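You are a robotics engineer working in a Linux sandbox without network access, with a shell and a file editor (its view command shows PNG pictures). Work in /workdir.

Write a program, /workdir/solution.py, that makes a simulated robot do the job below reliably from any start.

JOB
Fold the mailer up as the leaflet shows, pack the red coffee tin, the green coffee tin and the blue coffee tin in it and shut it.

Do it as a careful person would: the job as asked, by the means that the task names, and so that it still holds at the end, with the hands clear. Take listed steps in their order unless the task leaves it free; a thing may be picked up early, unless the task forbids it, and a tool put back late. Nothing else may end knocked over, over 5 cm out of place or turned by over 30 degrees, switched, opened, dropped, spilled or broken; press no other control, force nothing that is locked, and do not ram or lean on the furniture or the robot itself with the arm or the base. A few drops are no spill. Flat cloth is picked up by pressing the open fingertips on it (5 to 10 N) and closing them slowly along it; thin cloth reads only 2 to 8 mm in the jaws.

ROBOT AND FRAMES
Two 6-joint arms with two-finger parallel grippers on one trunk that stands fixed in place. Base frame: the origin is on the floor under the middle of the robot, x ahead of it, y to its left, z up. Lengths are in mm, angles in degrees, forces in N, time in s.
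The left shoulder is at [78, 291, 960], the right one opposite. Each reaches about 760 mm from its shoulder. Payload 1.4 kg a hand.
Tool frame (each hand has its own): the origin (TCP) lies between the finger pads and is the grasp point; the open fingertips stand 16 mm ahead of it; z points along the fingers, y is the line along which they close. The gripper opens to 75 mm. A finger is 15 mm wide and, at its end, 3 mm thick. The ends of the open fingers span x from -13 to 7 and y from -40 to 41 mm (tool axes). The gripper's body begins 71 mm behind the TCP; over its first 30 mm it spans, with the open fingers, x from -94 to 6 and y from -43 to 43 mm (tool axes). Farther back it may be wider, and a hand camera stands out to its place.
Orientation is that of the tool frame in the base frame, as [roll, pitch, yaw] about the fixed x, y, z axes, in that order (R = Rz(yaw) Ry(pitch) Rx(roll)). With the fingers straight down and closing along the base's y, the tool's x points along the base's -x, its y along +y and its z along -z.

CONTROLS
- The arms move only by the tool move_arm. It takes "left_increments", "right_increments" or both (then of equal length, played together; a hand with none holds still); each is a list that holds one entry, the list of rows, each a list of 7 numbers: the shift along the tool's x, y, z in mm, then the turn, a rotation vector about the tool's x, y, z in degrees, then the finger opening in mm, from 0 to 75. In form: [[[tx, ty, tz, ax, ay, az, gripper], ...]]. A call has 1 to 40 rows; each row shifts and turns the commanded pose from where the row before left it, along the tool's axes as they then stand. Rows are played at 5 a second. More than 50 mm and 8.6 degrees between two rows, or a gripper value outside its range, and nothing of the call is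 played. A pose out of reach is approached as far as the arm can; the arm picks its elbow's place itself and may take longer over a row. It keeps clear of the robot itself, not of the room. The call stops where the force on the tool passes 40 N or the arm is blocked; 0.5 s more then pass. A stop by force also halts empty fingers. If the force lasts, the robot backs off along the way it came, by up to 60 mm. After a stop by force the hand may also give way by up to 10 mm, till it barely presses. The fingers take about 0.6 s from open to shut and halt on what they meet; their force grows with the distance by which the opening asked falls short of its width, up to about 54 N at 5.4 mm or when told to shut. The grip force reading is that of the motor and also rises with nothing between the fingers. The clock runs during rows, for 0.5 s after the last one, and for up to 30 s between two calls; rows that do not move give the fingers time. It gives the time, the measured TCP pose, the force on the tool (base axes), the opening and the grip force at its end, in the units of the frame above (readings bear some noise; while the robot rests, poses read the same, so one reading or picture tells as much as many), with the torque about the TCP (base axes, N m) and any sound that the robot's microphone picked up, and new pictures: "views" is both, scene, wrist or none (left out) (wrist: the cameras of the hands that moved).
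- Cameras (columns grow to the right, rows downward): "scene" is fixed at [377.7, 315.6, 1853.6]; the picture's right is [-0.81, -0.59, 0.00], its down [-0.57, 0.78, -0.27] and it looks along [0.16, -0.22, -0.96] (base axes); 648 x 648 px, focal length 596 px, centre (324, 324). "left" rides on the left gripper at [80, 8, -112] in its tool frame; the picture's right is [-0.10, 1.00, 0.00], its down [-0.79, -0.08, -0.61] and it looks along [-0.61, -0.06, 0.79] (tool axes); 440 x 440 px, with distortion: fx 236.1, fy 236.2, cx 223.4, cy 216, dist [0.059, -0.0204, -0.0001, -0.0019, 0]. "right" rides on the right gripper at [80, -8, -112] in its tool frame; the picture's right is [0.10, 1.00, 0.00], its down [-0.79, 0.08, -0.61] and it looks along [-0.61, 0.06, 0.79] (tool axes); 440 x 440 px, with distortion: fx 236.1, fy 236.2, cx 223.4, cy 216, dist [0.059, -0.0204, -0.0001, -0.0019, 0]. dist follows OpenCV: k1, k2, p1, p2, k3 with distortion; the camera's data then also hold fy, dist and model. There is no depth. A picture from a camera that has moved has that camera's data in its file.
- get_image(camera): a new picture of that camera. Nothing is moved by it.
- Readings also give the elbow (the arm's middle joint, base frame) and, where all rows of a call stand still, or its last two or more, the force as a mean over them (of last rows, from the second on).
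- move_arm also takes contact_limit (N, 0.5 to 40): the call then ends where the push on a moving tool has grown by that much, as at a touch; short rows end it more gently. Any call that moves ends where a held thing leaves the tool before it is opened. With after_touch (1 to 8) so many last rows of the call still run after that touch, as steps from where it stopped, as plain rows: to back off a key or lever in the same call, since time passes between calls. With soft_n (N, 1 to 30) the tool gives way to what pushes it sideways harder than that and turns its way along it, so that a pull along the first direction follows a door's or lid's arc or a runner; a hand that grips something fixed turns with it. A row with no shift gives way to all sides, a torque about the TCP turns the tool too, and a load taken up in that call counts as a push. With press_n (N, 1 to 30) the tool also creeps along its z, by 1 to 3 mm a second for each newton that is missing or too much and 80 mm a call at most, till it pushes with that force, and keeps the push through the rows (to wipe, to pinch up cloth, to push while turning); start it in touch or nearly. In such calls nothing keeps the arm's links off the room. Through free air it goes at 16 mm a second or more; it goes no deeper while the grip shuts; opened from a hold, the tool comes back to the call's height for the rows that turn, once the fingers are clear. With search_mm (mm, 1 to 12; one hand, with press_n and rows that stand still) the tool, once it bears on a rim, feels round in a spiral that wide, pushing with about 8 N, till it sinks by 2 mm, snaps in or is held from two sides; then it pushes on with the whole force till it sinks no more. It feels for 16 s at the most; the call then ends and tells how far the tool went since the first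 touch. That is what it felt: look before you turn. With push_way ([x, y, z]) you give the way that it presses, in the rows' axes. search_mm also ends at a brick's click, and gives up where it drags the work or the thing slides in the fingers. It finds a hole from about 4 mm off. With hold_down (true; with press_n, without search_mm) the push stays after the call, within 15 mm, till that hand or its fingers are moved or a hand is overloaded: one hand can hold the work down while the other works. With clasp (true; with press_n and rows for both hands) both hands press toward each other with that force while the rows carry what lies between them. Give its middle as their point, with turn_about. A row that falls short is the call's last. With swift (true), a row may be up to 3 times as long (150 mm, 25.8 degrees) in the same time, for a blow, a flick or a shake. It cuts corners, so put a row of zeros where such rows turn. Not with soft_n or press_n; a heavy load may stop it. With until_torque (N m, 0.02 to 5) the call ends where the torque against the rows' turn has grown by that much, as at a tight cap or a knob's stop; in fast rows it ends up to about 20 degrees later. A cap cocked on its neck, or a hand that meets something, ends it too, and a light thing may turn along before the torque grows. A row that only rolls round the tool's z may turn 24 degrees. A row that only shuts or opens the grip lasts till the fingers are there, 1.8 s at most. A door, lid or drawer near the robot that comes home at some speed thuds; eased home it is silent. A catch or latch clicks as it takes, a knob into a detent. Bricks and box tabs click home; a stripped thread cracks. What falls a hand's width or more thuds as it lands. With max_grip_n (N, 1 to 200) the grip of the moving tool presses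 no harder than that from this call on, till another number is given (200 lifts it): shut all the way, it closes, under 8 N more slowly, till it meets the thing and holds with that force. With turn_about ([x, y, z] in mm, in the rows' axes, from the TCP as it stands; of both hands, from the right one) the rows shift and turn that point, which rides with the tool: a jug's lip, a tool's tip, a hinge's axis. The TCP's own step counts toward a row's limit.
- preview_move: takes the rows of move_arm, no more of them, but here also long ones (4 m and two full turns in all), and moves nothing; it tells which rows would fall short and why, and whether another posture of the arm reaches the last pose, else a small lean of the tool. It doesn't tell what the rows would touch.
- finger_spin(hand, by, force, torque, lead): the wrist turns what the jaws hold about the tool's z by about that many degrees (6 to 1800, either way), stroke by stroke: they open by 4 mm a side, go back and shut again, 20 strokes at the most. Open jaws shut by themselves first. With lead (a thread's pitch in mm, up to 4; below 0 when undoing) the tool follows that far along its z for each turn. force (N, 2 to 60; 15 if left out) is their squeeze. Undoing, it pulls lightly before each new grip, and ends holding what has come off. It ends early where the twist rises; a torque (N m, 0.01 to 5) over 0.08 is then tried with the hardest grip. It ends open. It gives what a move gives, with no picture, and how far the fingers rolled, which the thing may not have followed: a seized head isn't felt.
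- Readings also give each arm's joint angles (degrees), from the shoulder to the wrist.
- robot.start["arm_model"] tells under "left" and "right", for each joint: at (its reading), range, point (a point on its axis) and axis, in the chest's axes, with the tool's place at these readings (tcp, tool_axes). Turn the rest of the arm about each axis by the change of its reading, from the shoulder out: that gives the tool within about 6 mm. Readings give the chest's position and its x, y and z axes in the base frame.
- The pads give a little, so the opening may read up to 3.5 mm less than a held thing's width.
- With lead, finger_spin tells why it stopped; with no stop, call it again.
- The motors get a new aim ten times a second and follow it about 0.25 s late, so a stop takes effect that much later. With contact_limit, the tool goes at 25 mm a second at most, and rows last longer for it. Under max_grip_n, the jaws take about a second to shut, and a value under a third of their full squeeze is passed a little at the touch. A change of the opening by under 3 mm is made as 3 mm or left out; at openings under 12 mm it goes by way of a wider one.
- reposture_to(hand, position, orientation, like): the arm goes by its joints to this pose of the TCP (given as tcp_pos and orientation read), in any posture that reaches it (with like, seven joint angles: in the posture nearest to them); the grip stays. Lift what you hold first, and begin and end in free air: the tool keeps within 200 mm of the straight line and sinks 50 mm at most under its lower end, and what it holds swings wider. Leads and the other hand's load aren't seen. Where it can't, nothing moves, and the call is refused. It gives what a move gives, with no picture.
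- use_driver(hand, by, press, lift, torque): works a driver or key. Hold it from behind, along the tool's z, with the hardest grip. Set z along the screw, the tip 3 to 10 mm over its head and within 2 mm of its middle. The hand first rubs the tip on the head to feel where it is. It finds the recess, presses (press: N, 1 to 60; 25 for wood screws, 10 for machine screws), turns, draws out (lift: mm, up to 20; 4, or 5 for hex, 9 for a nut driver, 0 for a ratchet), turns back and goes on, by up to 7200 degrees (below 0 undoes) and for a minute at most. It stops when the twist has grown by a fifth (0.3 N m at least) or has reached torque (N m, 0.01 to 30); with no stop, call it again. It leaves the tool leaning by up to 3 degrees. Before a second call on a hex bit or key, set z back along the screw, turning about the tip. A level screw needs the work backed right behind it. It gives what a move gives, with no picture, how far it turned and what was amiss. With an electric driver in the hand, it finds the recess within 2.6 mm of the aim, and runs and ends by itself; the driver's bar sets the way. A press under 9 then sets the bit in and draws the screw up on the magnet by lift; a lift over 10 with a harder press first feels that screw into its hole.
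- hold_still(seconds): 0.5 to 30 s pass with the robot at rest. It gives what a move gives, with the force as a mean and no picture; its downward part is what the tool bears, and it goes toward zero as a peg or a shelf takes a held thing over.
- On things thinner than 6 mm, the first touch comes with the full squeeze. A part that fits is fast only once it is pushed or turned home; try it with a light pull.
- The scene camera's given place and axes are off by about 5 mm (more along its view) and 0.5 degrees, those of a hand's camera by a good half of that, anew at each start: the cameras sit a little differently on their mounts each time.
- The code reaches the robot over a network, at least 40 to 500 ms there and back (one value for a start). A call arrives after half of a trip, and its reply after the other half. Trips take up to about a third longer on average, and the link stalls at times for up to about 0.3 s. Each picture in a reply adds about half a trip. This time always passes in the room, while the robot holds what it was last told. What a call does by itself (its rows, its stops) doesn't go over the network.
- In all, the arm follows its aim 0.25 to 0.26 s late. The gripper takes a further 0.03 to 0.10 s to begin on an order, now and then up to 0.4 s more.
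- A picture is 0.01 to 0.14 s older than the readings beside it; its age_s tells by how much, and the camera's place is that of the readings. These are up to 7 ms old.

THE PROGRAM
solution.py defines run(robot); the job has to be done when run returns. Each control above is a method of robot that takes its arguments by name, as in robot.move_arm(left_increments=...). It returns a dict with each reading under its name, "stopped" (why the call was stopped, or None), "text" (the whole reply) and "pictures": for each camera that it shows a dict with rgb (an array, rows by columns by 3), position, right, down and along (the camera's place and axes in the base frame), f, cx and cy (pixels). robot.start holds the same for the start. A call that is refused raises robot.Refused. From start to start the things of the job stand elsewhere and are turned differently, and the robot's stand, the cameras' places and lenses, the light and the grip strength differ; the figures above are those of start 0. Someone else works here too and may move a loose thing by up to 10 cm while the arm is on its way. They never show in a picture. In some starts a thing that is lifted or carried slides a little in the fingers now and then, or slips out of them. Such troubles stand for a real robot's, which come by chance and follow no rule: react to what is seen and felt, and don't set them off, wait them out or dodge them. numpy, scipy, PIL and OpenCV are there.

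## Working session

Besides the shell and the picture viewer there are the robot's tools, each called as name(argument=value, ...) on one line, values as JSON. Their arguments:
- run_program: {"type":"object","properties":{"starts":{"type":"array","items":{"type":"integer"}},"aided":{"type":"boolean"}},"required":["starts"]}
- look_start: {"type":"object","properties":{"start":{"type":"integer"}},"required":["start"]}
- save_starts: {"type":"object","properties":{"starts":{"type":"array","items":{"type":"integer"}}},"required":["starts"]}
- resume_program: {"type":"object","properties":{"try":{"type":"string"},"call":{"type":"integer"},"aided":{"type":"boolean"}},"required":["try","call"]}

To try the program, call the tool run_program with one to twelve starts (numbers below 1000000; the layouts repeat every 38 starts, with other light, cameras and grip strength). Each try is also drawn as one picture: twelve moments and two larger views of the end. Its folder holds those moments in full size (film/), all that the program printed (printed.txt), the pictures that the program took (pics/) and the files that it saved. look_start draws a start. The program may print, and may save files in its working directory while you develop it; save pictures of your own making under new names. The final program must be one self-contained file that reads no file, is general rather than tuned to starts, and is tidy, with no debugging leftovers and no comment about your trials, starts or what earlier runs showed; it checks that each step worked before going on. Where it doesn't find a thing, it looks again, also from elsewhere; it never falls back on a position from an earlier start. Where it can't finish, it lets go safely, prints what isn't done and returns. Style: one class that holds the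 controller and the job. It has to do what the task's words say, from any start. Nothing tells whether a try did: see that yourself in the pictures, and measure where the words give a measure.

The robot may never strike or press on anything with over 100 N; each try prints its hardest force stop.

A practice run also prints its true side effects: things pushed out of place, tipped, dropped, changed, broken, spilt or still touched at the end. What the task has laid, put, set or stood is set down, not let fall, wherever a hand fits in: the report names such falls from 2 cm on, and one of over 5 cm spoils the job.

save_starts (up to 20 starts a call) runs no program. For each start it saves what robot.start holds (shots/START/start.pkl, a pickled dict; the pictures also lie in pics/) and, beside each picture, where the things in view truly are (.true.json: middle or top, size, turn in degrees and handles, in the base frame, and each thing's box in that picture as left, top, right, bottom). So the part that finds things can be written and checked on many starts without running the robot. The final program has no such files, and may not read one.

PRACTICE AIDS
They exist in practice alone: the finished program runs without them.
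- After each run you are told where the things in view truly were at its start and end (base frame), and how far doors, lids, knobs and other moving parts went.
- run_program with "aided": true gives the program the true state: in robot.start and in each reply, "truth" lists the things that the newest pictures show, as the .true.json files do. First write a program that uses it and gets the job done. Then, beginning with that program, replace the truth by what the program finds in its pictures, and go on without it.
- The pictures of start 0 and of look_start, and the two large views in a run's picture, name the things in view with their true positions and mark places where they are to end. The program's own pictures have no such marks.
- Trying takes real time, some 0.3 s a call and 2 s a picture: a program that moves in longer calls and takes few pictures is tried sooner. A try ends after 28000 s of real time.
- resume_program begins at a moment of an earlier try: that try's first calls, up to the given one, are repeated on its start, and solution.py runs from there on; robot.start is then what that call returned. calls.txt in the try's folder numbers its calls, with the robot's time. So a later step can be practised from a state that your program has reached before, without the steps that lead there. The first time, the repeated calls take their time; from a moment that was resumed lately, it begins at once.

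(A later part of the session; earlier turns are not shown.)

```bash
cd /workdir; cat p/b_vision.py p/c_things.py
```

```text
# ---------------------------------------------------------------- seeing the mailer

STEP, RIM, LINE = range(3)   # any sharp change; flat card against wood; a thin dark line
Edges = namedtuple('Edges', 'index at lift along out kind')


def camera_pose(picture):
    u, _, v = np.linalg.svd(np.column_stack([picture['right'], picture['down'], picture['along']]))
    return pose(picture['position'], u @ v)


def project(picture, camera, points):
    c = (points - camera[:3, 3]) @ camera[:3, :3]
    x, y = (np.clip(c[..., i] / np.maximum(c[..., 2], 1), -1.5, 1.5) for i in (0, 1))
    if 'dist' in picture:
        k1, k2, p1, p2, k3 = picture['dist']
        r = np.minimum(x * x + y * y, 2)
        g = 1 + r * (k1 + r * (k2 + r * k3))
        x, y = x * g + 2 * p1 * x * y + p2 * (r + 2 * x * x), y * g + p1 * (r + 2 * y * y) + 2 * p2 * x * y
    return np.stack([picture['f'] * x + picture['cx'] - .5,
                     picture.get('fy', picture['f']) * y + picture['cy'] - .5], -1)


def sample(image, pixels):
    q = pixels.reshape(len(pixels), -1, 2).astype(np.float32)
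    return cv2.remap(image, q, None, cv2.INTER_LINEAR).reshape(*pixels.shape[:-1], -1)


def with_layers(picture):
    """Adds log brightness, log red over blue, and a mask of what is brown as wood and card are."""
    rgb = cv2.GaussianBlur(picture['rgb'].astype(np.float32), (0, 0), .6) + 4
    light, tint = np.log(rgb.sum(2)), np.log(rgb[..., 0] / rgb[..., 2])
    brown = (cv2.GaussianBlur(tint, (0, 0), 1.2) > .25) & (rgb.sum(2) > 90)
    brown = cv2.morphologyEx(brown.astype(np.uint8), cv2.MORPH_CLOSE, np.ones((7, 7), np.uint8))
    brown = cv2.erode(brown, np.ones((5, 5), np.uint8), borderValue=0)
    return dict(picture, layers=np.dstack([light, tint, brown.astype(np.float32)]))


def card_before(frames, eye, points):
    """How far before each point the eye's ray meets each panel; -inf where it misses."""
    R, origin = frames[:, :3, :3], frames[:, None, :3, 3]
    e, p = (eye - origin) @ R, (points - origin) @ R
    t = (HALF_CARD - e[..., 2]) / (p[..., 2] - e[..., 2] + 1e-9)
    hit = e + t[..., None] * (p - e)
    inside = (hit @ OUTWARD.transpose(0, 2, 1) < dot(OUTLINES, OUTWARD)[:, None] + .5).all(2)
    return np.where(inside & (t > 0), (1 - t) * norm(points - eye, axis=1), -np.inf)


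def visible_edges(fold, eye):
    """The marks that an eye sees of the mailer folded thus, and what each should look like."""
    frames = panel_frames(fold)
    at = mark_points(frames)
    out = dot(frames[MARK_PANEL, :3, :3], MARK_OUT[:, None])
    face, beyond = frames[MARK_PANEL, :3, 2], frames[MARK_BEYOND, :3, 2]
    along, sight = np.cross(face, out), unit(eye - at)
    seen = (card_before(frames, eye, at).max(0) < 2) & (abs(dot(along, sight)) < .85)
    past = card_before(frames, eye, at + 4 * out)
    slit = MARK_CUT & (abs(past) < 1).any(0)
    rim = MARK_CUT & np.isinf(past).all(0) & (face[:, 2] > .995) & (at[:, 2] < 15)
    crease = ~MARK_CUT & (dot(face, beyond) > cos(30))
    face, beyond = (n * np.sign(dot(n, sight))[:, None] for n in (face, beyond))
    lift = HALF_CARD * (face + beyond) / np.maximum(1 + dot(face, beyond), 1)[:, None]
    lift[MARK_CUT & ~rim & ~slit & (dot(out, sight) > 0)] = 0
    lift[slit] += HALF_CARD * out[slit]
    for hand in HANDS:
        for name, way in (('top', 1), ('inner', -1)):   # these two creases show as one band
            twin = crease & (MARK_PANEL == NAMES.index(f'{hand} {name}'))
            lift[twin] -= 3.4 * way * out[twin]
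    kind = np.select([slit | crease, rim], [LINE, RIM], STEP)
    return Edges(np.nonzero(seen)[0], *(a[seen] for a in (at, lift, along, out, kind)))


def edge_answers(picture, camera, edges, reach):
    """How well each mark is matched at offsets across it (NaN where it is covered).

    Also gives the offsets, the marks' pixels, and the pixels per mm across them.
    """
    at = edges.at + edges.lift
    pixel = project(picture, camera, at)
    along = project(picture, camera, at + edges.along) - pixel
    across = unit(along[:, ::-1] * [1, -1])
    across *= np.where(dot(project(picture, camera, at + edges.out) - pixel, across) < 0, -1, 1)[:, None]
    across *= picture['f'] / np.maximum((at - camera[:3, 3]) @ camera[:3, 2], 50)[:, None]
    offsets = np.arange(-reach - 8, reach + 8.1, .5)
    grid = (pixel[:, None, None] + across[:, None, None] * offsets[:, None, None]
            + along[:, None, None] * np.linspace(-4, 4, 7)[:, None])
    light, tint, brown = np.moveaxis(sample(picture['layers'], grid).mean(2), -1, 0)
    smooth = ndimage.gaussian_filter1d
    rim = smooth(tint, 3, order=1) * 62
    step = np.sqrt(smooth((smooth(light, 2, order=1) * 30) ** 2 + (rim * .6) ** 2, 3))
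    line = smooth(light, 4, order=2) * 420
    answer = np.choose(edges.kind[:, None], [step, rim, line])
    answer[ndimage.minimum_filter1d(brown, 17) < .99] = np.nan
    return answer[:, 16:-16], offsets[16:-16], pixel, across


def evidence(picture, camera, fold, slack=1.5):
    """How much the picture speaks for the mailer folded thus, and how many marks it could show.

    Marks that fall on the same line in the picture share one vote.
    """
    edges = visible_edges(fold, camera[:3, 3])
    answer, _, pixel, across = edge_answers(picture, camera, edges, slack)
    votes, scale = 2 * np.clip(answer.max(1), 0, 1) - .6, norm(across, axis=1)[:, None]
    way = unit(across)
    off, on = (abs(v @ pixel.T - dot(v, pixel)[:, None]) / scale for v in (way, way[:, ::-1] * [1, -1]))
    i, j = np.nonzero((off < 10) & (on < 10))
    overlap = np.exp(-.5 * (off[i, j] / (2 + slack)) ** 2) * (1 - on[i, j] / 10) * dot(way[i], way[j]) ** 2
    return np.nansum(votes / np.bincount(i, overlap)), max(np.isfinite(votes).sum(), .7 * len(votes))


def search_place(picture, camera, fold, reach, turns, cell=2.):
    """The shift and turn along the table that best lay the mailer's low edges on the picture."""
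    eye, r = camera[:3, 3], int(reach / cell)
    middle = r + int(380 / cell)
    ticks = np.arange(-middle, middle + 1) * cell
    plane = np.stack(np.broadcast_arrays(ticks, ticks[:, None], 3.), -1)
    light, tint, brown = np.moveaxis(sample(picture['layers'], project(picture, camera, plane)), -1, 0)
    brown = ndimage.minimum_filter(brown, 5) > .99

    def slope(layer, *order):
        return ndimage.gaussian_filter(layer, 2.4 / cell, order=order) / cell ** sum(order)

    tx, ty, lx, ly = slope(tint, 0, 1), slope(tint, 1, 0), slope(light, 0, 1), slope(light, 1, 0)
    lxx, lxy, lyy = slope(light, 0, 2), slope(light, 1, 1), slope(light, 2, 0)
    maps = {}

    def answers(kind, sector):
        if (kind, sector) not in maps:
            c, s = cos(sector * 22.5), sin(sector * 22.5)
            rim = (c * tx + s * ty) * 45
            a = (np.hypot((c * lx + s * ly) * 22, rim * .6) if kind == STEP else
                 rim if kind == RIM else np.maximum((c * c * lxx + 2 * c * s * lxy + s * s * lyy) * 150, 0))
            a = np.where(brown, np.clip(a, -1, 1) - .25 * (kind != RIM), 0).astype(np.float32)
            maps[kind, sector] = cv2.GaussianBlur(a, (0, 0), 1)
        return maps[kind, sector]

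    def onto_plane(points):
        return (eye + (points - eye) * (eye[2] - 3) / (eye[2] - points[:, 2:]))[:, :2]

    edges = visible_edges(fold, eye)
    low = edges.at[:, 2] < 80
    best = (-np.inf,)
    for turn in turns:
        at, along, out = (a[low] @ rot(Z, turn).T for a in (edges.at + edges.lift, edges.along, edges.out))
        spot = onto_plane(at)
        across = (onto_plane(at + along) - spot)[:, ::-1] * [1, -1]
        across *= np.where(dot(across, out[:, :2]) < 0, -1, 1)[:, None]
        sectors = np.round(np.degrees(np.arctan2(across[:, 1], across[:, 0])) / 22.5).astype(int) % 16
        cells = np.clip(np.round(spot / cell).astype(int) + middle, r, 2 * middle - r)
        total = sum(answers(k, s)[j - r:j + r + 1, i - r:i + r + 1]
                    for k, s, (i, j) in zip(edges.kind[low], sectors, cells))
        j, i = np.unravel_index(total.argmax(), total.shape)
        best = max(best, (total[j, i], (i - r) * cell, (j - r) * cell, turn))
    return pose([best[1], best[2], 0], rot(Z, best[3]))


def fit_edges(picture, model, spread, start=None, reaches=(10, 7, 5, 3, 3)):
    """Fits the numbers x of model(x) -> (camera, fold) to the picture; spread is their prior.

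    Gives them with their covariance and the count of marks that agree.
    """
    x = np.zeros(len(spread)) if start is None else np.array(start, float)
    prior = np.diag(1. / np.square(spread))
    weight, agree = prior, 0
    for reach in reaches:
        camera, fold = model(x)
        edges = visible_edges(fold, camera[:3, 3])
        answer, offsets, pixel, across = edge_answers(picture, camera, edges, reach)
        answer = np.nan_to_num(answer)
        rows = np.arange(len(answer))
        peak = np.clip(((np.clip(answer, 0, 1.5) + .05 * answer) * np.exp(-.5 * (offsets / reach) ** 2)).argmax(1),
                       1, len(offsets) - 2)
        a, b, c = (answer[rows, peak + k] for k in (-1, 0, 1))
        found = offsets[peak] + .5 * np.clip(.5 * (a - c) / np.minimum(a - 2 * b + c, -1e-6), -2, 2)
        trust = np.clip(b, 0, 1) ** 2 * (b > .3) * (abs(found) < reach - .5)
        gap = found * norm(across, axis=1)

        def moved(dx):
            camera, fold = model(x + dx)
            points = mark_points(panel_frames(fold), edges.index) + edges.lift
            return dot(project(picture, camera, points) - pixel, unit(across))

        J = np.array([moved(dx) / .01 for dx in np.eye(len(x)) * .01]).T
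        dx, scale = np.zeros(len(x)), max(.7, reach / 4)
        for _ in range(8):
            w = trust / (1 + ((gap - J @ dx) / scale) ** 2)
            weight = J.T * w @ J + prior
            dx = np.linalg.solve(weight, J.T * w @ gap - prior @ x)
        x, agree = x + dx, int(((abs(gap - J @ dx) < 1) & (trust > 0)).sum())
    return x, inv(weight), agree


def fit_camera(picture, camera, spread):
    """The camera's true pose over the flat blank, from a near guess."""
    x, covariance, agree = fit_edges(picture, lambda x: (camera @ motion(x), {}), spread)
    return camera @ motion(x), covariance, agree


def search_creases(picture, camera, fold, doubt):
    """Tries each doubtful crease through its angles, from the floor outward."""
    fold, expected = dict(fold), fold
    for name in NAMES:
        if doubt.get(name, 0) > 4:
            span = 4 * doubt[name]
            step = 1.5 if name in ('back', 'lid') else 3
            angles = np.unique(np.clip(expected[name] + np.arange(-span, span + .1, step), -70, 140))
            scores = [evidence(picture, camera, {**fold, name: a}, 3)[0] - ((a - expected[name]) / doubt[name]) ** 2 for a in angles]
            fold[name] = angles[np.argmax(scores)]
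    return fold


def fit_mailer(picture, camera, place, fold, doubt, reach):
    """The mailer's place and creases, from a guess and the doubt about each crease.

    Also gives the share of the marks that agree, and the sum of their votes.
    """
    names = list(doubt)
    place = place @ search_place(picture, inv(place) @ camera, fold, reach, np.arange(-reach / 6, reach / 6 + 1, 2))

    def model(x):
        return (inv(place @ pose([x[0], x[1], 0], rot(Z, x[2]))) @ camera,
                {**fold, **{k: fold[k] + a for k, a in zip(names, x[3:])}})

    spread = np.r_[10, 10, 3, [doubt[k] for k in names]]
    x = np.zeros(len(spread))
    for reaches in ((7, 5), (5, 4, 3, 3)):
        view, guess = model(x)
        guess = search_creases(picture, view, guess, doubt)
        x[3:] = [guess[k] - fold[k] for k in names]
        x, _, agree = fit_edges(picture, model, spread, x, reaches)
    view, found = model(x)
    score, shown = evidence(picture, view, found)
    return camera @ inv(view), found, agree / shown, score


# ---------------------------------------------------------------- seeing the other things

TIN_RADIUS, TIN_HEIGHT, BOARD_HEIGHT = 27.5, 37., 10.
COLOURS = ('red', 'green', 'blue')


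def tin_distance(top, points):
    return np.hypot(np.maximum(norm(points[..., :2] - top[:2], axis=-1) - TIN_RADIUS, 0),
                    np.maximum(points[..., 2] - top[2], 0))


def top_view(picture, camera, xs, ys, z):
    """The log colours that the picture shows on a level plane; 0 outside it."""
    rgb = cv2.GaussianBlur(picture['rgb'].astype(np.float32), (0, 0), .7) + 4
    plane = np.stack(np.broadcast_arrays(xs[:, None], ys, TABLE + z), -1)
    return sample(np.log(rgb), project(picture, camera, plane))


def find_lids(picture, camera, xs, ys, z, count):
    """The likeliest tins with their lids at height z, each as (score, place, colour)."""
    cell = xs[1] - xs[0]
    ticks = np.arange(-int(36 / cell), int(36 / cell) + 1) * cell
    radius, bearing = np.hypot(ticks, ticks[:, None]), np.arctan2(ticks, ticks[:, None])
    top, foot = (top_view(picture, camera, xs, ys, level) for level in (z, z - TIN_HEIGHT))
    glare = np.log(np.median(picture['rgb'][..., 0]) + 4.)

    def painted(view):
        r, g, b = np.moveaxis(view, -1, 0)
        signs = [(r - g) - 1.3 * (g - b) - .1, np.minimum(g - r, g - b) - .03, b - r - .2,
                 np.minimum(b - glare, b - r + .3)]
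        return np.clip(8 * np.max(signs, 0) + .5, 0, 1) * (view.max(2) > 3)

    def mean(layer, weights):
        return cv2.filter2D(layer.astype(np.float32), -1, (weights / weights.sum()).astype(np.float32))

    dx, dy = (ndimage.gaussian_filter(top.min(2), 1.2 / cell, order=o) / cell for o in ((1, 0), (0, 1)))
    ring = np.exp(-.5 * ((radius - TIN_RADIUS + 2) / 2) ** 2)
    rim = [mean(np.minimum(10 * abs(dx * np.cos(a) + dy * np.sin(a)), 1), ring * (np.cos(bearing - a) > cos(15)))
           for a in np.arange(12) * np.pi / 6]
    rim = np.sort(rim, 0)[:10].mean(0)
    score = (.6 * mean(painted(top), radius < 23) + .2 * mean(painted(foot), radius < 23)
             - .7 * mean(painted(top), abs(radius - 33) < 2) + .6 * rim)
    grid, eye = np.stack(np.broadcast_arrays(xs[:, None], ys), -1), camera[:3, 3]
    lids = []
    for _ in range(count):
        near = norm(grid - grid.reshape(-1, 2)[score.argmax()], axis=-1)
        place = grid.reshape(-1, 2)[np.where(near < 5, rim + .5 * score, -9).argmax()]
        colour = np.median(top[near < 22], 0)
        lids.append((score.max(), place, colour - colour.mean()))
        for depth in (0, TIN_HEIGHT):
            shown = place + (eye[:2] - place) * depth / (eye[2] - TABLE - z + depth)
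            score[norm(grid - shown, axis=-1) < (50 if depth == 0 else 25)] = -9
    return lids


def find_leaflet(picture, camera):
    """The outline of the white stand behind the mailer, as it shows on the table, or None."""
    xs, ys = np.arange(300, 1000, 4.), np.arange(-400, 700, 4.)
    view = top_view(picture, camera, xs, ys, 0)
    tint, light = view[..., 0] - view[..., 2], view.mean(2)
    table = (xs[:, None] < 650) & (light > 0)
    white = (tint < .4 * np.median(tint[table])) & (light > np.median(light[table]) - .3) & (xs[:, None] > 600)
    white = ndimage.binary_closing(ndimage.binary_opening(white, iterations=2), iterations=2)
    labels, count = ndimage.label(white)
    if not count:
        return None
    i, j = np.nonzero(labels == 1 + np.bincount(labels[white] - 1).argmax())
    hull = cv2.convexHull(np.column_stack([xs[i], ys[j]]).astype(np.float32))[:, 0]
    corners = cv2.approxPolyDP(hull, 4, True)[:, 0].astype(float)
    return corners if len(corners) > 2 else None


def find_fingertip(picture, guess):
    """The middle of the last bit of the dark finger whose end lies near this pixel, or None."""
    x0, y0 = int(guess[0]) - 22, int(guess[1]) - 20
    grey = picture['rgb'][y0:y0 + 46, x0:x0 + 45].astype(np.float32).sum(2)
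    dark, bright = np.percentile(grey[-8:], 10), np.median(grey[:8])
    square = np.ones((3, 3))
    labels, _ = ndimage.label(ndimage.binary_opening(grey < dark + .4 * (bright - dark), square), square)
    foot = labels[-2][labels[-2] > 0]
    if bright < 2 * dark + 30 or not len(foot):
        return None
    finger = labels == np.bincount(foot).argmax()
    top = finger.any(1).argmax()
    near = ndimage.binary_dilation(finger, square, 2)
    around, core = ndimage.binary_dilation(near, square, 2) & ~near, ndimage.binary_erosion(finger, square)
    around[top + 8:], core[top + 10:] = False, False
    if not 4 <= top <= 34 or not core.any():
        return None
    dark, bright = np.median(grey[core]), np.median(grey[around])
    cover = np.clip((bright - grey) / max(bright - dark, 1), 0, 1) * near
    rows = np.arange(47)
    depth = np.interp(45 * (picture['f'] / 236) ** 2, np.r_[0, np.cumsum(cover.sum(1))] + rows * 1e-6, rows)
    return np.array([x0, y0]) + ndimage.center_of_mass(np.clip(depth - rows[:-1], 0, 1)[:, None] * cover)[::-1]
```

```bash
cd /workdir; cat p/d_arms.py p/e_control.py
```

```text
# ---------------------------------------------------------------- the arms

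TIP = np.array([2.5, 0, 14])                           # the end of the shut fingers, tool frame
STIFFNESS = np.array([300, 380, 220, 13, 13.5, 10.])   # of the joints, N m / rad
FLEX = .13                                             # give that the joints' readings miss
UPPER_ARM, FOREARM, ELBOW_BEND = 264., 252.2, 13.77
BULK = np.array([[85, 0, -122, 25], [-44, 0, -166, 40], [-10, 30, -90, 22], [-10, -30, -90, 22],
                 [-75, 30, -90, 22], [-75, -30, -90, 22], [0, 0, 10, 12.]])   # balls round a hand
RAISE = np.array([0, -1, 1 / 3, 0, 0, 0])              # the joints' motion that lifts a hand
NOTHING = np.zeros((0, 3))
Way = namedtuple('Way', 'pose grip force at', defaults=(None, None, None, TIP))


def shoulder(hand):
    return np.array([60., -300. * SIDE[hand], 960.])


def bearings(azimuth):
    zero = np.zeros_like(azimuth)
    return np.stack([cos(azimuth), sin(azimuth), zero], -1), np.stack([-sin(azimuth), cos(azimuth), zero], -1)


def solve_arm(hand, T):
    """The joint angles for tool poses in the base frame, and how far the arm is stretched."""
    x, z = T[..., :3, 0], T[..., :3, 2]
    wrist = T[..., :3, 3] - 166.5 * z - 44 * x - shoulder(hand)
    azimuth = angle_of(wrist[..., 1], wrist[..., 0])
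    radial, across = bearings(azimuth)
    pitch = angle_of(dot(z, radial), z[..., 2]) % 360
    link = radial * sin(pitch)[..., None] + Z * cos(pitch)[..., None]
    r, h = dot(wrist - 73.9 * link, radial) - 20, (wrist - 73.9 * link)[..., 2]
    stretch = np.hypot(r, h)
    elbow = np.degrees(np.arccos(np.clip(
        (stretch ** 2 - UPPER_ARM ** 2 - FOREARM ** 2) / (2 * UPPER_ARM * FOREARM), -1, 1)))
    q2 = angle_of(r, h) - angle_of(FOREARM * sin(elbow), UPPER_ARM + FOREARM * cos(elbow))
    q3 = elbow + ELBOW_BEND
    q5 = np.degrees(np.arcsin(np.clip(dot(z, across), -1, 1)))
    x0 = np.cross(across, link)
    return np.stack([azimuth, q2, q3, pitch - q2 - q3, q5, angle_of(dot(x, np.cross(z, x0)), dot(x, x0))], -1), stretch


def joints(hand, T):
    return solve_arm(hand, T)[0]


def arm_chain(hand, q):
    """The points from shoulder to wrist, and the tool's pose, for one set of joint angles."""
    radial, across = bearings(q[0])
    upper, fore, link = (radial * sin(a) + Z * cos(a) for a in (q[1], q[1] + q[2] - ELBOW_BEND, q[1:4].sum()))
    chain = np.cumsum([shoulder(hand) + 20 * radial, UPPER_ARM * upper, FOREARM * fore, 73.9 * link], 0)
    z, x0 = link * cos(q[4]) + across * sin(q[4]), np.cross(across, link)
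    x = x0 * cos(q[5]) + np.cross(z, x0) * sin(q[5])
    return chain, pose(chain[-1] + 166.5 * z + 44 * x, axes(z, x))


def tool_at(hand, q):
    return arm_chain(hand, q)[1]


def reach_margin(hand, T, offsets):
    """About how many mm tool poses keep from the arm's limits and from the robot's trunk."""
    q, stretch = solve_arm(hand, T)
    balls = T[..., :3, :3] @ BULK[:, :3].T + T[..., :3, 3:]
    trunk = np.hypot(np.maximum(balls[..., 0, :] - 150, 0), np.maximum(balls[..., 2, :] - 850, 0)) - BULK[:, 3]
    wrist = T[..., :3, 3] - 166.5 * T[..., :3, 2] - 44 * T[..., :3, 0]
    chest = np.hypot(np.maximum(wrist[..., 0] - 60, 0), np.maximum(abs(wrist[..., 1]) - 200, 0)) - 115
    spare = 3 * ([118, 175, 88, 88, 118] - abs(q - offsets)[..., 1:])
    return np.min([trunk.min(-1), chest, spare.min(-1), UPPER_ARM + FOREARM - stretch], 0)


def joint_lead(hand, q, force, at):
    """How far the soft joints must be led for the tool point to push with this force."""
    J = np.array([carry(tool_at(hand, q + d), at) - carry(tool_at(hand, q), at) for d in np.eye(6) * .01])
    return np.degrees(J / 1000 / np.radians(.01) @ force / STIFFNESS) * (1 + FLEX)


def digging(hand, T, way):
    """How much harder the fingertip presses down for each newton that holds it back along this way."""
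    q = joints(hand, T)
    along, up = (carry(tool_at(hand, q + joint_lead(hand, q, f, TIP)), TIP)[2] - carry(T, TIP)[2] for f in (way, Z))
    return along / up


@cache
def hand_points(hand, grip):
    """Points on the fingers, the gripper's body, the camera and the wrist, tool frame."""
    points = []
    for z in np.arange(14, -72, -7.):
        back = np.interp(-z, [-16, 0, 24, 39, 48, 50], [-3, -20, -40, -60, -85, -94])
        thick = np.interp(14 - z, [0, 20, 40, 65, 85], [2.75, 6, 11, 21, 24])
        for x in np.linspace(back, 7, max(2, int((7 - back) / 14))):
            y = min(grip / 2 + (thick if x > -45 else min(thick, 10)), max(43, grip / 2 + 3))
            points += [(x, y, z), (x, -y, z)]
    points += [(x, y, z) for x in np.linspace(-94, 6, 6) for y in (-43, 0, 43) for z in (-71, -101)]
    points += [(85 + x, y - 8 * SIDE[hand], z - 122) for x in (-17, 17) for y in (-15, 15) for z in (-17, 17)]
    points += [(x, 0, -118) for x in range(0, 70, 15)]
    points += [(33 * cos(a) - 44, 33 * sin(a), z) for a in range(0, 360, 45) for z in (-125, -165, -195)]
    return np.array(points)


def arm_points(hand, T):
    """Points on the wrist motor, which juts out sideways, and under the forearm, base frame."""
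    q = joints(hand, T)
    (_, elbow, bend, wrist), across = arm_chain(hand, q)[0], bearings(q[0])[1]
    out = unit(np.cross(T[:3, 2], across))
    ring = np.arange(0, 360, 45)[:, None]
    motor = [wrist + out * length + 28 * (across * cos(ring) + np.cross(out, across) * sin(ring)) for length in (50, 78)]
    under = unit(np.cross(across, bend - elbow))
    return np.concatenate(motor + [p + 42 * (across * cos(ring) + under * sin(ring)) for p in np.linspace(elbow, bend, 6)])


def tip_at(p, R, at=TIP):
    """The tool pose that puts a tool point at p."""
    return pose(np.asarray(p, float) - R @ at, R)


def across_jaws(hand, lean, yaw=0, ahead=0):
    """Leaning in from the hand's own side, camera toward the robot, jaws closing across the mailer."""
    s = SIDE[hand]
    return rot(X, ahead) @ rot(Z, -s * yaw) @ axes([-s * sin(lean), 0, -cos(lean)], -Y)


def along_jaws(hand, lean, ahead=0, yaw=0):
    """Leaning in from the hand's own side, camera outward, jaws closing from front to back."""
    s = SIDE[hand]
    return rot(Z, -s * yaw) @ rot(X, ahead) @ axes([-s * sin(lean), 0, -cos(lean)], s * X)


def leaning(azimuth, lean, spin=0):
    """Leaning out along an azimuth with the camera behind, then spun about the fingers."""
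    return rot(Z, azimuth) @ axes([sin(lean), 0, -cos(lean)], -X) @ rot(Z, spin)


# ---------------------------------------------------------------- the controller and the job

SPOTS = {'red': (-56, -14), 'green': (56, -14), 'blue': (0, 7)}   # where the tins go in the mailer
EDGES = {'right inner': (238, 0), 'front': (-55, -128.7), 'left inner': (-238, 0), 'left wing': (-150, 195)}
TRIES = 7
PARKS = (45, 70, 20, -50)   # how far an arm may be swung outward to clear the view
LOCKED = {'wall': 90, 'top': 81, 'inner': 98, 'front ear': 90, 'back ear': 90}
SLIGHT = {'lid': 20, 'tuck': 12, 'left wing': 10, 'right wing': 10}   # less than this springs back
SHUT = {'lid': 90, 'tuck': 89}
STATIONS = np.array([(x, y, yaw) for x in range(330, 491, 10) for y in range(0, 301, 10)
                     for yaw in range(-110, -54, 5)], float)


class Packer:
    """Looks, does the first step that is still to be done, and looks again.

    Poses given to go and travel are in the mailer's frame. A step that goes wrong raises
    RuntimeError and is tried again; LookupError means that the job cannot go on.
    """

    def __init__(self, robot):
        self.robot, self.reply = robot, robot.start
        self.offsets = {h: np.zeros(6) for h in HANDS}      # true less read joint angles
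        self.mounts = {h: np.eye(4) for h in HANDS}         # true against given camera poses
        self.command = {h: self.reading(h) for h in HANDS}  # what the robot was told
        self.target = dict(self.command)                    # where the tool should truly be
        self.lead = {h: np.zeros(6) for h in HANDS}
        self.grip = {h: 75. for h in HANDS}
        self.held = NOTHING                                 # points on a carried tin, tool frame
        self.clicks = 0
        self.camera = camera_pose(robot.start['pictures']['scene'])
        self.picture = None
        self.place = on_table(400, 120, -90)
        self.fold = dict.fromkeys(NAMES[1:], 0.)
        self.doubt = {}                                     # about what the last step has left
        self.maybe = []                                     # what else it may have left
        self.done = set()                                   # what is done but hardly shows
        self.attempts, self.attempt = Counter(), 0
        self.tins, self.packed = {}, {}                     # loose: base frame; packed: mailer's frame
        self.board, self.leaflet = None, None
        self.nearest = 0.                                   # the mailer's least x for the table's edge
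        self.rehearsal, self.stages = None, {}

    # ------------------------------------------------------------ moving

    def reading(self, hand):
        R = Rotation.from_euler('xyz', self.reply[f'{hand}_orientation'], degrees=True).as_matrix()
        return pose(self.reply[f'{hand}_tcp_pos'], R)

    def true_joints(self, hand):
        q = joints(hand, self.reading(hand))
        return q + self.offsets[hand] - FLEX * (joints(hand, self.command[hand]) - q)

    def now(self, hand):
        if self.rehearsal is not None:
            return self.aim(hand)
        return inv(self.place) @ tool_at(hand, self.true_joints(hand))

    def aim(self, hand):
        return inv(self.place) @ self.target[hand]

    def reach(self, hand, T):
        return reach_margin(hand, T, self.offsets[hand])

    def width(self, hand):
        return self.reply[f'{hand}_grip_width']

    def load(self, hand):
        """The force and the torque on the tool, in the mailer's axes."""
        force = self.reply.get(f'{hand}_mean force', self.reply[f'{hand}_contact_force'])
        return force @ self.place[:3, :3], self.reply[f'{hand}_torque'] @ self.place[:3, :3]

    def check(self, fine, trouble):
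        if not fine and self.rehearsal is None:
            raise RuntimeError(trouble)

    def settle(self, hand):
        """Takes the place where the tool is as the one it was told."""
        self.command[hand], self.lead[hand] = self.reading(hand), np.zeros(6)
        self.target[hand] = tool_at(hand, self.true_joints(hand))

    def rows_to(self, ways, step, turn, by_joints):
        """The rows, equally many for each hand, that lead on to these ways."""
        legs, count = {}, 1
        for hand, way in ways.items():
            start = self.target[hand]
            end = start if way.pose is None else self.place @ way.pose
            lead = self.lead[hand] if way.pose is None else np.zeros(6)
            if way.force is not None:
                lead = joint_lead(hand, joints(hand, end), self.place[:3, :3] @ way.force, way.at)
            if way.grip is not None:
                self.grip[hand] = float(np.clip(way.grip, 0, 75))
            legs[hand] = start, end, lead

        def commands(hand, n):
            start, end, lead = legs[hand]
            first, last, whole = joints(hand, start), joints(hand, end), twist(inv(start) @ end)
            return [self.command[hand]] + [
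                tool_at(hand, (first + (last - first) * t if by_joints else joints(hand, start @ motion(whole * t)))
                        - self.offsets[hand] + self.lead[hand] + (lead - self.lead[hand]) * t)
                for t in np.arange(1, n + 1) / n]

        while True:
            chains = {hand: commands(hand, count) for hand in legs}
            rows = {hand: [twist(inv(a) @ b) for a, b in zip(c, c[1:])] for hand, c in chains.items()}
            longest = max(max(norm(r[:3]) / step, norm(r[3:]) / turn) for rs in rows.values() for r in rs)
            if longest < 1.15:
                break
            self.check(count < 200, 'no smooth way for the arm')
            count = int(np.ceil(count * longest))
        for hand, (_, end, lead) in legs.items():
            self.command[hand], self.target[hand], self.lead[hand] = chains[hand][-1], end, lead
        return {hand: [[*map(float, r), self.grip[hand]] for r in rs] for hand, rs in rows.items()}

    def go(self, plan, step=30, turn=7, rest=0, by_joints=False, holding=False, **options):
        """Leads each hand of the plan through its ways (or plain poses), in rows of about step mm."""
        plan = {hand: [w if isinstance(w, Way) else Way(w) for w in ways] for hand, ways in plan.items()}
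        if self.rehearsal is not None:
            for hand, ways in plan.items():
                for way in ways:
                    before = self.aim(hand)
                    self.grip[hand] = self.grip[hand] if way.grip is None else way.grip
                    self.target[hand] = self.target[hand] if way.pose is None else self.place @ way.pose
                    self.rehearsal.append((hand, self.aim(hand) if by_joints else before, self.aim(hand),
                                           self.grip[hand]))
            return
        rows, ends = {hand: [] for hand in plan}, []
        for k in range(max(map(len, plan.values()))):
            leg = self.rows_to({h: ways[min(k, len(ways) - 1)] for h, ways in plan.items()}, step, turn, by_joints)
            for hand in plan:
                rows[hand] += leg[hand]
            ends.append(len(rows[hand]))
        for hand in plan:
            rows[hand] += [[0.] * 6 + [self.grip[hand]]] * rest
        views = options.pop('views', 'none')
        for first in range(0, ends[-1] + rest, 40):
            shown = {'views': views} if first + 40 >= ends[-1] + rest and views != 'none' else {}
            self.reply = self.robot.move_arm(
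                **{f'{hand}_increments': [rows[hand][first:first + 40]] for hand in plan}, **options, **shown)
            self.clicks += str(self.reply.get('heard')).count('click')
            stopped = self.reply['stopped']
            if stopped or 'out of reach' in self.reply['text']:
                slipped = bool(stopped) and 'left the tool' in stopped
                for hand in HANDS if stopped and not slipped else plan:
                    self.settle(hand)
                self.check(slipped and not holding, stopped or 'out of reach')
                row = re.search(r'row (\d+)', stopped)
                k = np.searchsorted(ends, first + int(row.group(1))) if row else 0
                self.go({hand: ways[min(k, len(ways) - 1):] for hand, ways in plan.items()},
                        step, turn, rest, by_joints, views=views, **options)
                return

    def keep_off(self, points, but=None):
        """How far each point (base frame) keeps from the loose tins, their board and the leaflet."""
        flat, height = points[..., :2], points[..., 2] - TABLE
        gaps = [tin_distance(top, points) for colour, top in self.tins.items() if colour != but]
        if self.board is not None:
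            gaps.append(np.hypot(np.maximum(outside(self.board, flat), 0), np.maximum(height - BOARD_HEIGHT, 0)))
        if self.leaflet is not None:
            gaps.append(outside(self.leaflet, flat - height[..., None] * [.3, 0]))
        return np.min(gaps + [np.full(height.shape, 999.)], 0)

    def room(self, hand, T, grip=0, tips=0, place=None, but=None):
        """The least of a pose's reach margin and its hand's distance to things; tips mm are left out."""
        place = self.place if place is None else place
        points = hand_points(hand, grip)
        T = place @ T
        points = np.r_[carry(T, points[points[:, 2] <= 14 - tips]), carry(T, self.held), arm_points(hand, T)]
        near = carry(inv(place), points)
        return min(self.reach(hand, T), self.keep_off(points, but).min(), near[:, 2].min(),
                   card_distance(self.fold, near),
                   *(tin_distance([*spot, TIN_HEIGHT + 3], near).min() for spot in self.packed.values()))

    def raised(self, hand, T, by):
        """The pose that the tool has after the arm is swung up at the shoulder."""
        return inv(self.place) @ tool_at(hand, joints(hand, self.place @ T) + by * RAISE)

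    def route(self, hand, T, grip, wanted):
        """Poses that lead by the joints to T with room to spare, or with as much as there is."""
        if self.rehearsal is not None:
            return [T]
        ends = np.array([self.aim(hand), T])
        first, last = joints(hand, self.place @ ends)
        least = np.array([self.room(hand, A, grip) for A in ends]) - 3

        def pose_at(q):
            return inv(self.place) @ tool_at(hand, q)

        def spare(vias):
            """The least room beyond what is wanted, which is less near the two ends."""
            q = [first, *vias, last]
            poses = [pose_at(a + (b - a) * t) for a, b in zip(q, q[1:])
                     for t in np.linspace(1, 0, 4 + int(abs(b - a).max() / 6), False)]
            return min(self.room(hand, A, grip) - min(wanted, *least + .1 * norm(ends[:, :3, 3] - A[:3, 3], axis=1))
                       for A in poses)

        rng, best = np.random.default_rng(0), (-np.inf, None)
        lifts = ((0, 0), (0, 12), (12, 0), (12, 12), (0, 26), (26, 0), (26, 26), (40, 40))
        for k in range(120):
            vias = ([first, last] + np.outer(lifts[k], RAISE) if k < len(lifts) else
                    best[1] + rng.normal(0, (4, 8, 14)[k % 3], (2, 6)) * (rng.random((2, 1)) < .7))
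            best = max(best, (spare(vias), vias), key=lambda c: c[0])
            if best[0] >= (0 if k < len(lifts) - 1 else -4):
                break
        return [*map(pose_at, best[1]), T]

    def travel(self, plan, grip=0, wanted=25, **options):
        """Takes each hand of the plan through free air to its pose."""
        self.go({hand: [Way(A, grip) for A in self.route(hand, T, round(self.width(hand)) if grip is None else grip, wanted)]
                 for hand, T in plan.items()}, by_joints=True, **options)

    def park(self, azimuths=PARKS):
        """Raises the hands to where the arms hide the least of the work from the scene camera."""
        eye = self.camera[:3, 3]
        work = np.array([*carry(self.place, mark_points(panel_frames(self.fold))[::4]), *self.tins.values()])
        if not self.tins:
            work = np.array([(x, y, TABLE) for x in range(250, 700, 60) for y in range(-400, 450, 60)])
        sight = unit(work - eye)

        def hidden(hand, q):
            chain, T = arm_chain(hand, q)
            chain = np.r_[chain, carry(T, [[-44, 0, -90], [0, 0, 0], [85, 0, -122]])]
            body = np.linspace(chain[:-1], chain[1:], 5).reshape(-1, 3) - eye
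            return np.clip(85 - norm(np.cross(body[:, None], sight), axis=-1).min(0), 0, 40).sum()

        postures = {hand: min((np.array([-SIDE[hand] * a, 5, 90, 80, 0, 0.]) for a in azimuths if a > 0 or hand == 'left'),
                              key=partial(hidden, hand)) for hand in HANDS}
        try:
            for hands in (['right'], ['left']) if postures['left'][0] < 0 else (HANDS,):
                self.travel({hand: inv(self.place) @ tool_at(hand, postures[hand]) for hand in hands}, None, max_grip_n=200)
        except RuntimeError as trouble:
            print(f'parking: {trouble}')
            self.let_go()
        for hand in HANDS[::-1]:
            self.reposture(hand, postures[hand])

    def reposture(self, hand, true):
        """Goes to these true joint angles by an absolute command, which ends the drift of the increments."""
        q, s = true - self.offsets[hand], SIDE[hand]
        T = tool_at(hand, q)
        try:
            self.reply = self.robot.reposture_to(
                hand=hand, position=T[:3, 3].tolist(),
                orientation=Rotation.from_matrix(T[:3, :3]).as_euler('xyz', degrees=True).tolist(),
                like=np.array([s * q[0], q[1], 0, q[2], q[3], 90 - s * q[4], s * q[5]]).tolist())
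        except self.robot.Refused as trouble:
            print(f'parking: {trouble}')
        else:
            self.command[hand], self.target[hand], self.lead[hand] = T, tool_at(hand, true), np.zeros(6)

    def let_go(self):
        """Eases off, opens the fingers a little and backs both hands out of the work."""
        self.held = NOTHING
        waiting = list(HANDS)
        for hand in HANDS * 2:
            T = self.now(hand)
            gripping = self.width(hand) > self.grip[hand] + 1.5
            grip = min(self.width(hand) + 20, 75) if gripping else self.grip[hand]
            if hand in waiting and (gripping or self.room(hand, T, grip) < 35):
                ways = [T @ shift(0, 0, -80), shift(0, 0, 80) @ T, shift(0, 0, 50) @ T @ shift(0, 0, -50),
                        self.raised(hand, T, 14)]
                out = max(ways, key=lambda A: min(self.room(hand, A, grip), 40) + A[2, 3] / 50)
                try:
                    self.go({hand: [Way(T, grip), T, T, out]}, step=15, by_joints=True, max_grip_n=200)
                    waiting.remove(hand)
                except RuntimeError as trouble:
                    print(f'backing the {hand} hand out: {trouble}')
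```

```bash
cd /workdir; cat p/f_look.py
```

```text
    # ------------------------------------------------------------ looking

    def snap(self, camera='scene'):
        return with_layers(self.robot.get_image(camera=camera)['pictures'][camera])

    def hand_camera(self, hand, picture):
        """The true pose of the hand's camera for a picture taken at the last reading."""
        return (tool_at(hand, self.true_joints(hand)) @ inv(self.reading(hand))
                @ camera_pose(picture) @ self.mounts[hand])

    def find_blank(self):
        """Finds the flat blank anywhere on the table, with the scene camera as it is given."""
        for azimuths in (PARKS, (70,), (20,)):
            self.park(azimuths)
            self.picture = self.snap()
            self.camera = camera_pose(self.picture)
            middle = on_table(400, 120, -90)
            self.place = middle @ search_place(self.picture, inv(middle) @ self.camera, {}, 300, range(-90, 91, 2), 3.)
            if self.fit_scene_camera() > 200:
                return
        raise LookupError('the mailer was not found')

    def fit_scene_camera(self):
        """Sets the scene camera by the flat blank, whose place is taken as known."""
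        view = inv(self.place) @ self.camera
        view = inv(search_place(self.picture, view, {}, 40, range(-4, 5))) @ view
        view, _, agree = fit_camera(self.picture, view, (10, 10, 10, .5, .5, .5))
        self.camera = self.place @ view
        return agree

    def viewpoints(self, hand, count=12):
        """Tool poses, as unlike each other as can be, from which the hand's camera sees the blank."""
        rng, found = np.random.default_rng(0), []
        for _ in range(4000):
            R = axes([*rng.normal(0, .5, 2), -1], rng.normal(size=3))
            sight = R @ unit([-.3, 0, .95])
            eye = [*rng.uniform(-70, 70, 2), 0] + 40 * Y - sight * rng.uniform(220, 360)
            T = pose(eye - R @ [80, 0, -112], R)
            if sight[2] < -.65 and 75 < T[2, 3] < 210 and self.reach(hand, self.place @ T) > 15:
                found.append(T)
        found = [T for T in found[:400] if self.keep_off(carry(self.place @ T, hand_points(hand, 75))).min() > 45
                 and carry(T, hand_points(hand, 75))[:, 2].min() > 60]
        q = np.array([joints(hand, self.place @ T) for T in found]) * [2, 1, 1, 1, 1, .6]
        chosen = [0]
        while len(chosen) < min(count, len(found)):
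            chosen.append(norm(q[:, None] - q[chosen], axis=-1).min(1).argmax())
        return [found[i] for i in sorted(chosen, key=lambda i: q[i, 5])]

    def study_blank(self, hand):
        """Pictures of the blank from the hand, each with the joint angles and the camera's mount."""
        shots = []
        for T in self.viewpoints(hand):
            try:
                self.travel({hand: T}, 75, 45, rest=1, views='wrist')
            except RuntimeError as trouble:
                print(f'looking at the blank: {trouble}')
                self.park()
                continue
            picture = with_layers(self.reply['pictures'][hand])
            shots.append((picture, self.true_joints(hand) - self.offsets[hand],
                          inv(self.reading(hand)) @ camera_pose(picture), self.width(hand)))
        return shots

    def fit_arms(self, shots):
        """Finds the joints' offsets, the cameras' mounts and the blank's place from such pictures."""
        spread = np.r_[20, 20, 3, [2, 2, 2, 2, 2, 4, 2, 2, 3, .3, .3, .3] * 2]
        x, fingers = np.zeros(27), []

        def parts(x, hand):
            own = x[3 + 12 * HANDS.index(hand):]
            return self.place @ pose([x[0], x[1], 0], rot(Z, x[2])), own[:6], motion(own[6:12])

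        def predicted(x, hand, q, mount):
            place, offsets, error = parts(x, hand)
            return inv(place) @ tool_at(hand, q + offsets) @ mount @ error

        for hand in HANDS:
            tips = []
            for picture, _, mount, width in shots[hand]:
                ends = np.array([[5.3, s * (width / 2 + 1.8), 12.4] for s in (1, -1)])
                pixels = [find_fingertip(picture, p) for p in project(picture, mount, ends)]
                if all(p is not None for p in pixels):
                    tips.append((picture, mount, ends, np.array(pixels)))
            fingers.append(tips)
        for rough in (True, False):
            seen = []
            for hand in HANDS:
                for picture, q, mount, _ in shots[hand]:
                    view = predicted(x, hand, q, mount)
                    if rough:
                        view = inv(search_place(picture, view, {}, 50, range(-9, 10))) @ view
                    view, covariance, agree = fit_camera(picture, view, (30, 30, 30, 8, 8, 8))
                    if agree > 100:
                        weight = np.linalg.cholesky(inv(2 * covariance + np.diag([.3] * 3 + [.01] * 3))).T
                        seen.append((hand, q, mount, view, weight))

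            def misfits(x):
                views = [w @ twist(inv(predicted(x, hand, q, mount)) @ view) for hand, q, mount, view, w in seen]
                ends = [np.median([(pixels - project(picture, mount @ parts(x, hand)[2], ends)).ravel()
                                   for picture, mount, ends, pixels in tips], 0) / .4
                        for hand, tips in zip(HANDS, fingers) if tips]
                return np.concatenate(views + ends + [x / spread])

            x = least_squares(misfits, x, x_scale=spread, loss='soft_l1', diff_step=None, max_nfev=25).x
        good = Counter(hand for hand, q, mount, view, _ in seen
                       if norm(carry(view @ inv(mount), TIP) - carry(predicted(x, hand, q, mount) @ inv(mount), TIP)) < 4)
        place = parts(x, 'left')[0]
        for hand in HANDS:
            _, offsets, self.mounts[hand] = parts(x, hand)
            self.target[hand] = tool_at(hand, joints(hand, self.target[hand]) + offsets - self.offsets[hand])
            self.offsets[hand] = offsets
        self.place = place
        return min(good[hand] for hand in HANDS)

    def calibrate(self):
        """Brings the arms and all three cameras into one frame, by looking at the flat blank."""
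        for _ in range(4):
            self.find_blank()
            self.leaflet = find_leaflet(self.picture, self.camera)
            self.find_tins(self.picture, self.camera)
            before, shots = place_of(self.place), {}
            for hand in HANDS:
                shots[hand] = self.study_blank(hand)
                self.park()
            self.look()
            if norm((place_of(self.place) - before) * [1, 1, 4]) < 3 and self.fit_arms(shots) >= 5:
                self.fit_scene_camera()
                self.leaflet = find_leaflet(self.picture, self.camera)
                self.nearest = self.place[0, 3] - 70
                return
        raise LookupError('the arms could not be calibrated')

    def find_tins(self, picture, camera):
        """Updates the tins that this picture shows, and finds their board while they stand in a row."""
        xs, ys = np.arange(180, 800, 1.5), np.arange(-560, 420, 1.5)
        lids = [lid for lid in find_lids(picture, camera, xs, ys, BOARD_HEIGHT + TIN_HEIGHT, 3) if lid[0] > .9]
        if len(lids) == 3 and not self.locked():
            places = np.array([place for _, place, _ in lids])
            _, extent, (along, across) = np.linalg.svd(places - places.mean(0))
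            if abs(extent[0] - 134) < 8 and extent[1] < 5 or self.board is None:
                self.board = np.array([places.mean(0) + a * along + b * across
                                       for a, b in ((145, 55), (145, -55), (-145, -55), (-145, 55))])
        named = []
        for _, place, (r, g, b) in sorted(lids, key=lambda lid: -np.ptp(lid[2])):
            likeness = {'red': r - g - .1, 'green': g - max(r, b) + .05, 'blue': b - g}
            colour = max((c for c in COLOURS if c not in named), key=likeness.get)
            named.append(colour)
            top = np.r_[place, TABLE + BOARD_HEIGHT + TIN_HEIGHT]
            inside = self.in_mailer(carry(inv(self.place), top))
            if self.board is None or outside(self.board, place) > 0:
                top += (top - camera[:3, 3]) * (BOARD_HEIGHT - 3 * inside) / (camera[2, 3] - top[2])
            self.tins.pop(colour, None)
            self.packed.pop(colour, None)
            if inside:
                self.packed[colour] = carry(inv(self.place), top)[:2]
            else:
                self.tins[colour] = top

    def search_tins(self, colour):
        """Looks over the table with the hands' cameras for a tin that the scene camera doesn't show."""
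        for hand in HANDS[::-1]:
            for azimuth in (15, -15, -45):
                T = tool_at(hand, np.array([-SIDE[hand] * azimuth, 15, 75, 85, 0, 0.]))
                self.travel({hand: inv(self.place) @ T}, 75, rest=1, views='wrist')
                picture = self.reply['pictures'][hand]
                self.find_tins(picture, self.hand_camera(hand, picture))
                if colour in self.tins:
                    return self.park()
                self.check(colour not in self.packed, f'the {colour} tin is in the mailer already')
            self.park()
        raise LookupError(f'the {colour} tin was not found')

    def tin_offset(self, hand, colour):
        """How far a tin stands from where it was thought, as the hand above it sees it."""
        picture, top = self.reply['pictures'][hand], self.tins[colour]
        ticks = np.arange(-62, 62.1, 1)
        (score, place, _), = find_lids(picture, self.hand_camera(hand, picture),
                                       top[0] + ticks, top[1] + ticks, top[2] - TABLE, 1)
        self.check(score > .7 and norm(place - top[:2]) < 22, f'the {colour} tin is not where it was')
        return np.r_[place - top[:2], 0] @ self.place[:3, :3]

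    def locked(self):
        return [hand for hand in HANDS if self.fold[f'{hand} inner'] > 85 and self.fold[f'{hand} wall'] > 84]

    def lid_lowered(self):
        return len(self.packed) == len(COLOURS) and self.fold['lid'] > 22

    def in_mailer(self, point):
        return len(self.locked()) == 2 and abs(point[0]) < 100 and abs(point[1]) < 66

    def expect(self, angles, doubt, others=()):
        """Notes what a step should leave of these creases, and the doubt about them and others."""
        self.fold.update(angles)
        self.doubt.update(dict.fromkeys(angles, doubt), **dict(others))

    def usual_doubt(self):
        """The creases that may have been nudged since the last look."""
        doubt = {'lid': 4} if self.locked() else {}
        for wall in ('front', 'back'):
            if self.fold[wall] > 30 and not self.locked():
                doubt[wall] = 6
            for hand in HANDS:
                if self.fold[wall] > 30 and f'{hand} raised' not in self.done:
                    doubt[f'{hand} {wall} ear'] = 10
        return doubt

    def look(self):
        """Parks the arms and finds the mailer's place and creases, and the tins."""
        doubt = {name: d for name, d in {**self.usual_doubt(), **self.doubt}.items() if d}
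        self.fold.update({name: 0. for name, least in SLIGHT.items() if self.fold[name] < least})
        fits = []
        for azimuths, reach in ((PARKS, 120), ((70,), 240), ((20,), 240)):
            self.park(azimuths)
            self.picture = self.snap()
            for other in [{}] + self.maybe:
                *fit, score = fit_mailer(self.picture, self.camera, self.place, {**self.fold, **other}, doubt, reach)
                fits.append((*fit, score - 4 * bool(other)))
            place, fold, agree, _ = max(fits, key=lambda fit: fit[3])
            if agree > .5:
                break
            doubt = {name: max(d, 20) for name, d in doubt.items()}
        if agree < .4:
            raise LookupError('the mailer was lost from sight')
        self.place, self.fold, self.doubt, self.maybe = place, fold, {}, []
        if not self.lid_lowered():
            self.find_tins(self.picture, self.camera)
        if joints('left', self.target['left'])[0] < 0:
            self.park(PARKS[:1])

    def confirm(self):
        """Makes sure that the mailer still lies where it was last seen."""
        if self.rehearsal is None:
            picture, view = self.snap(), inv(self.place) @ self.camera
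            moved = search_place(picture, view, self.fold, 110, range(-20, 21, 4))
            here, there = (evidence(picture, inv(T) @ view, self.fold, 3)[0] for T in (np.eye(4), moved))
            self.check(there < here + 25 or norm(place_of(moved) * [1, 1, 2]) < 7, 'the mailer has been moved')

    # ------------------------------------------------------------ where the mailer lies for each step

    def rehearse(self):
        """Runs through the steps without moving, and notes each one's poses and the room it takes."""
        kept = {k: getattr(self, k).copy() for k in ('target', 'grip', 'fold', 'doubt', 'maybe', 'done')}
        self.fold = dict.fromkeys(self.fold, 0.)
        for name, act, _ in self.steps()[len(EDGES):]:
            self.rehearsal, points = [], [mark_points(panel_frames(self.fold))]
            if act.func == self.pack:
                self.travel({'right': pose([*SPOTS[act.args[0]], 100], along_jaws('right', 20, 0, 10))}, 68)
            else:
                act()
            for hand, start, end, grip in self.rehearsal:
                whole = twist(inv(start) @ end)
                points += [carry(start @ motion(whole * t), hand_points(hand, round(grip)))
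                           for t in np.linspace(1, 0, 1 + int(norm(whole[:3]) / 12))]
            points = np.concatenate(points)
            points = points[np.argsort(points[:, 2])]
            points = points[np.unique(np.round(points[:, :2] / 10), axis=0, return_index=True)[1]]
            poses = {hand: np.array([r[2] for r in self.rehearsal if r[0] == hand]) for hand in HANDS}
            self.stages[name] = poses, points[points[:, 2] < 110]
        self.__dict__.update(kept, rehearsal=None)

    def stage_margins(self, name, places):
        """For each place of the mailer, the least margin of the arms and of the room in this step."""
        poses, points = self.stages[name]
        frames = np.array([on_table(*p) for p in places])
        margins = np.min([self.reach(hand, frames[:, None] @ T).min(1) for hand, T in poses.items() if len(T)], 0)
        margins = np.minimum(margins, places[:, 0] - self.nearest + 25)
        for i in np.nonzero(margins > -15)[0]:
            margins[i] = min(margins[i], self.keep_off(carry(frames[i], points)).min())
        return margins

    def choose_station(self, name):
        """Where to move the mailer for this step, or None if it lies well enough."""
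        here, order = place_of(self.place), list(self.stages)
        name = name if name in order else order[0]
        margin = self.stage_margins(name, here[None])[0]
        if margin >= 12:
            return None
        score = np.minimum(self.stage_margins(name, STATIONS), 28)
        if score.max() < margin + 7:
            return None
        near = np.nonzero(score > max(score.max() - 10, margin + 5))[0]
        value, last = score[near] - .02 * norm((STATIONS[near] - here) * [1, 1, 2], axis=1), score[near]
        for later in order[order.index(name) + 1:][:7]:
            last = np.minimum(last, self.stage_margins(later, STATIONS[near]))
            value += .3 * np.clip(last, 0, 24)
        outline = mark_points(panel_frames(self.fold))

        def free(a, b):
            return min(self.keep_off(carry(on_table(*(a + (b - a) * t)), outline)).min() for t in np.linspace(0, 1, 8))

        enough = min(6, free(here, here) - 1)
        for station in STATIONS[near[np.argsort(-value)]]:
            if free(here, station) >= enough:
                return station
        detours = [here + [dx, dy, 0] for dy in (30, 60, 90) for dx in (0, -30)]
        best = STATIONS[near[value.argmax()]]
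        return max(detours, key=lambda via: min(free(here, via), free(via, best), 10))
```

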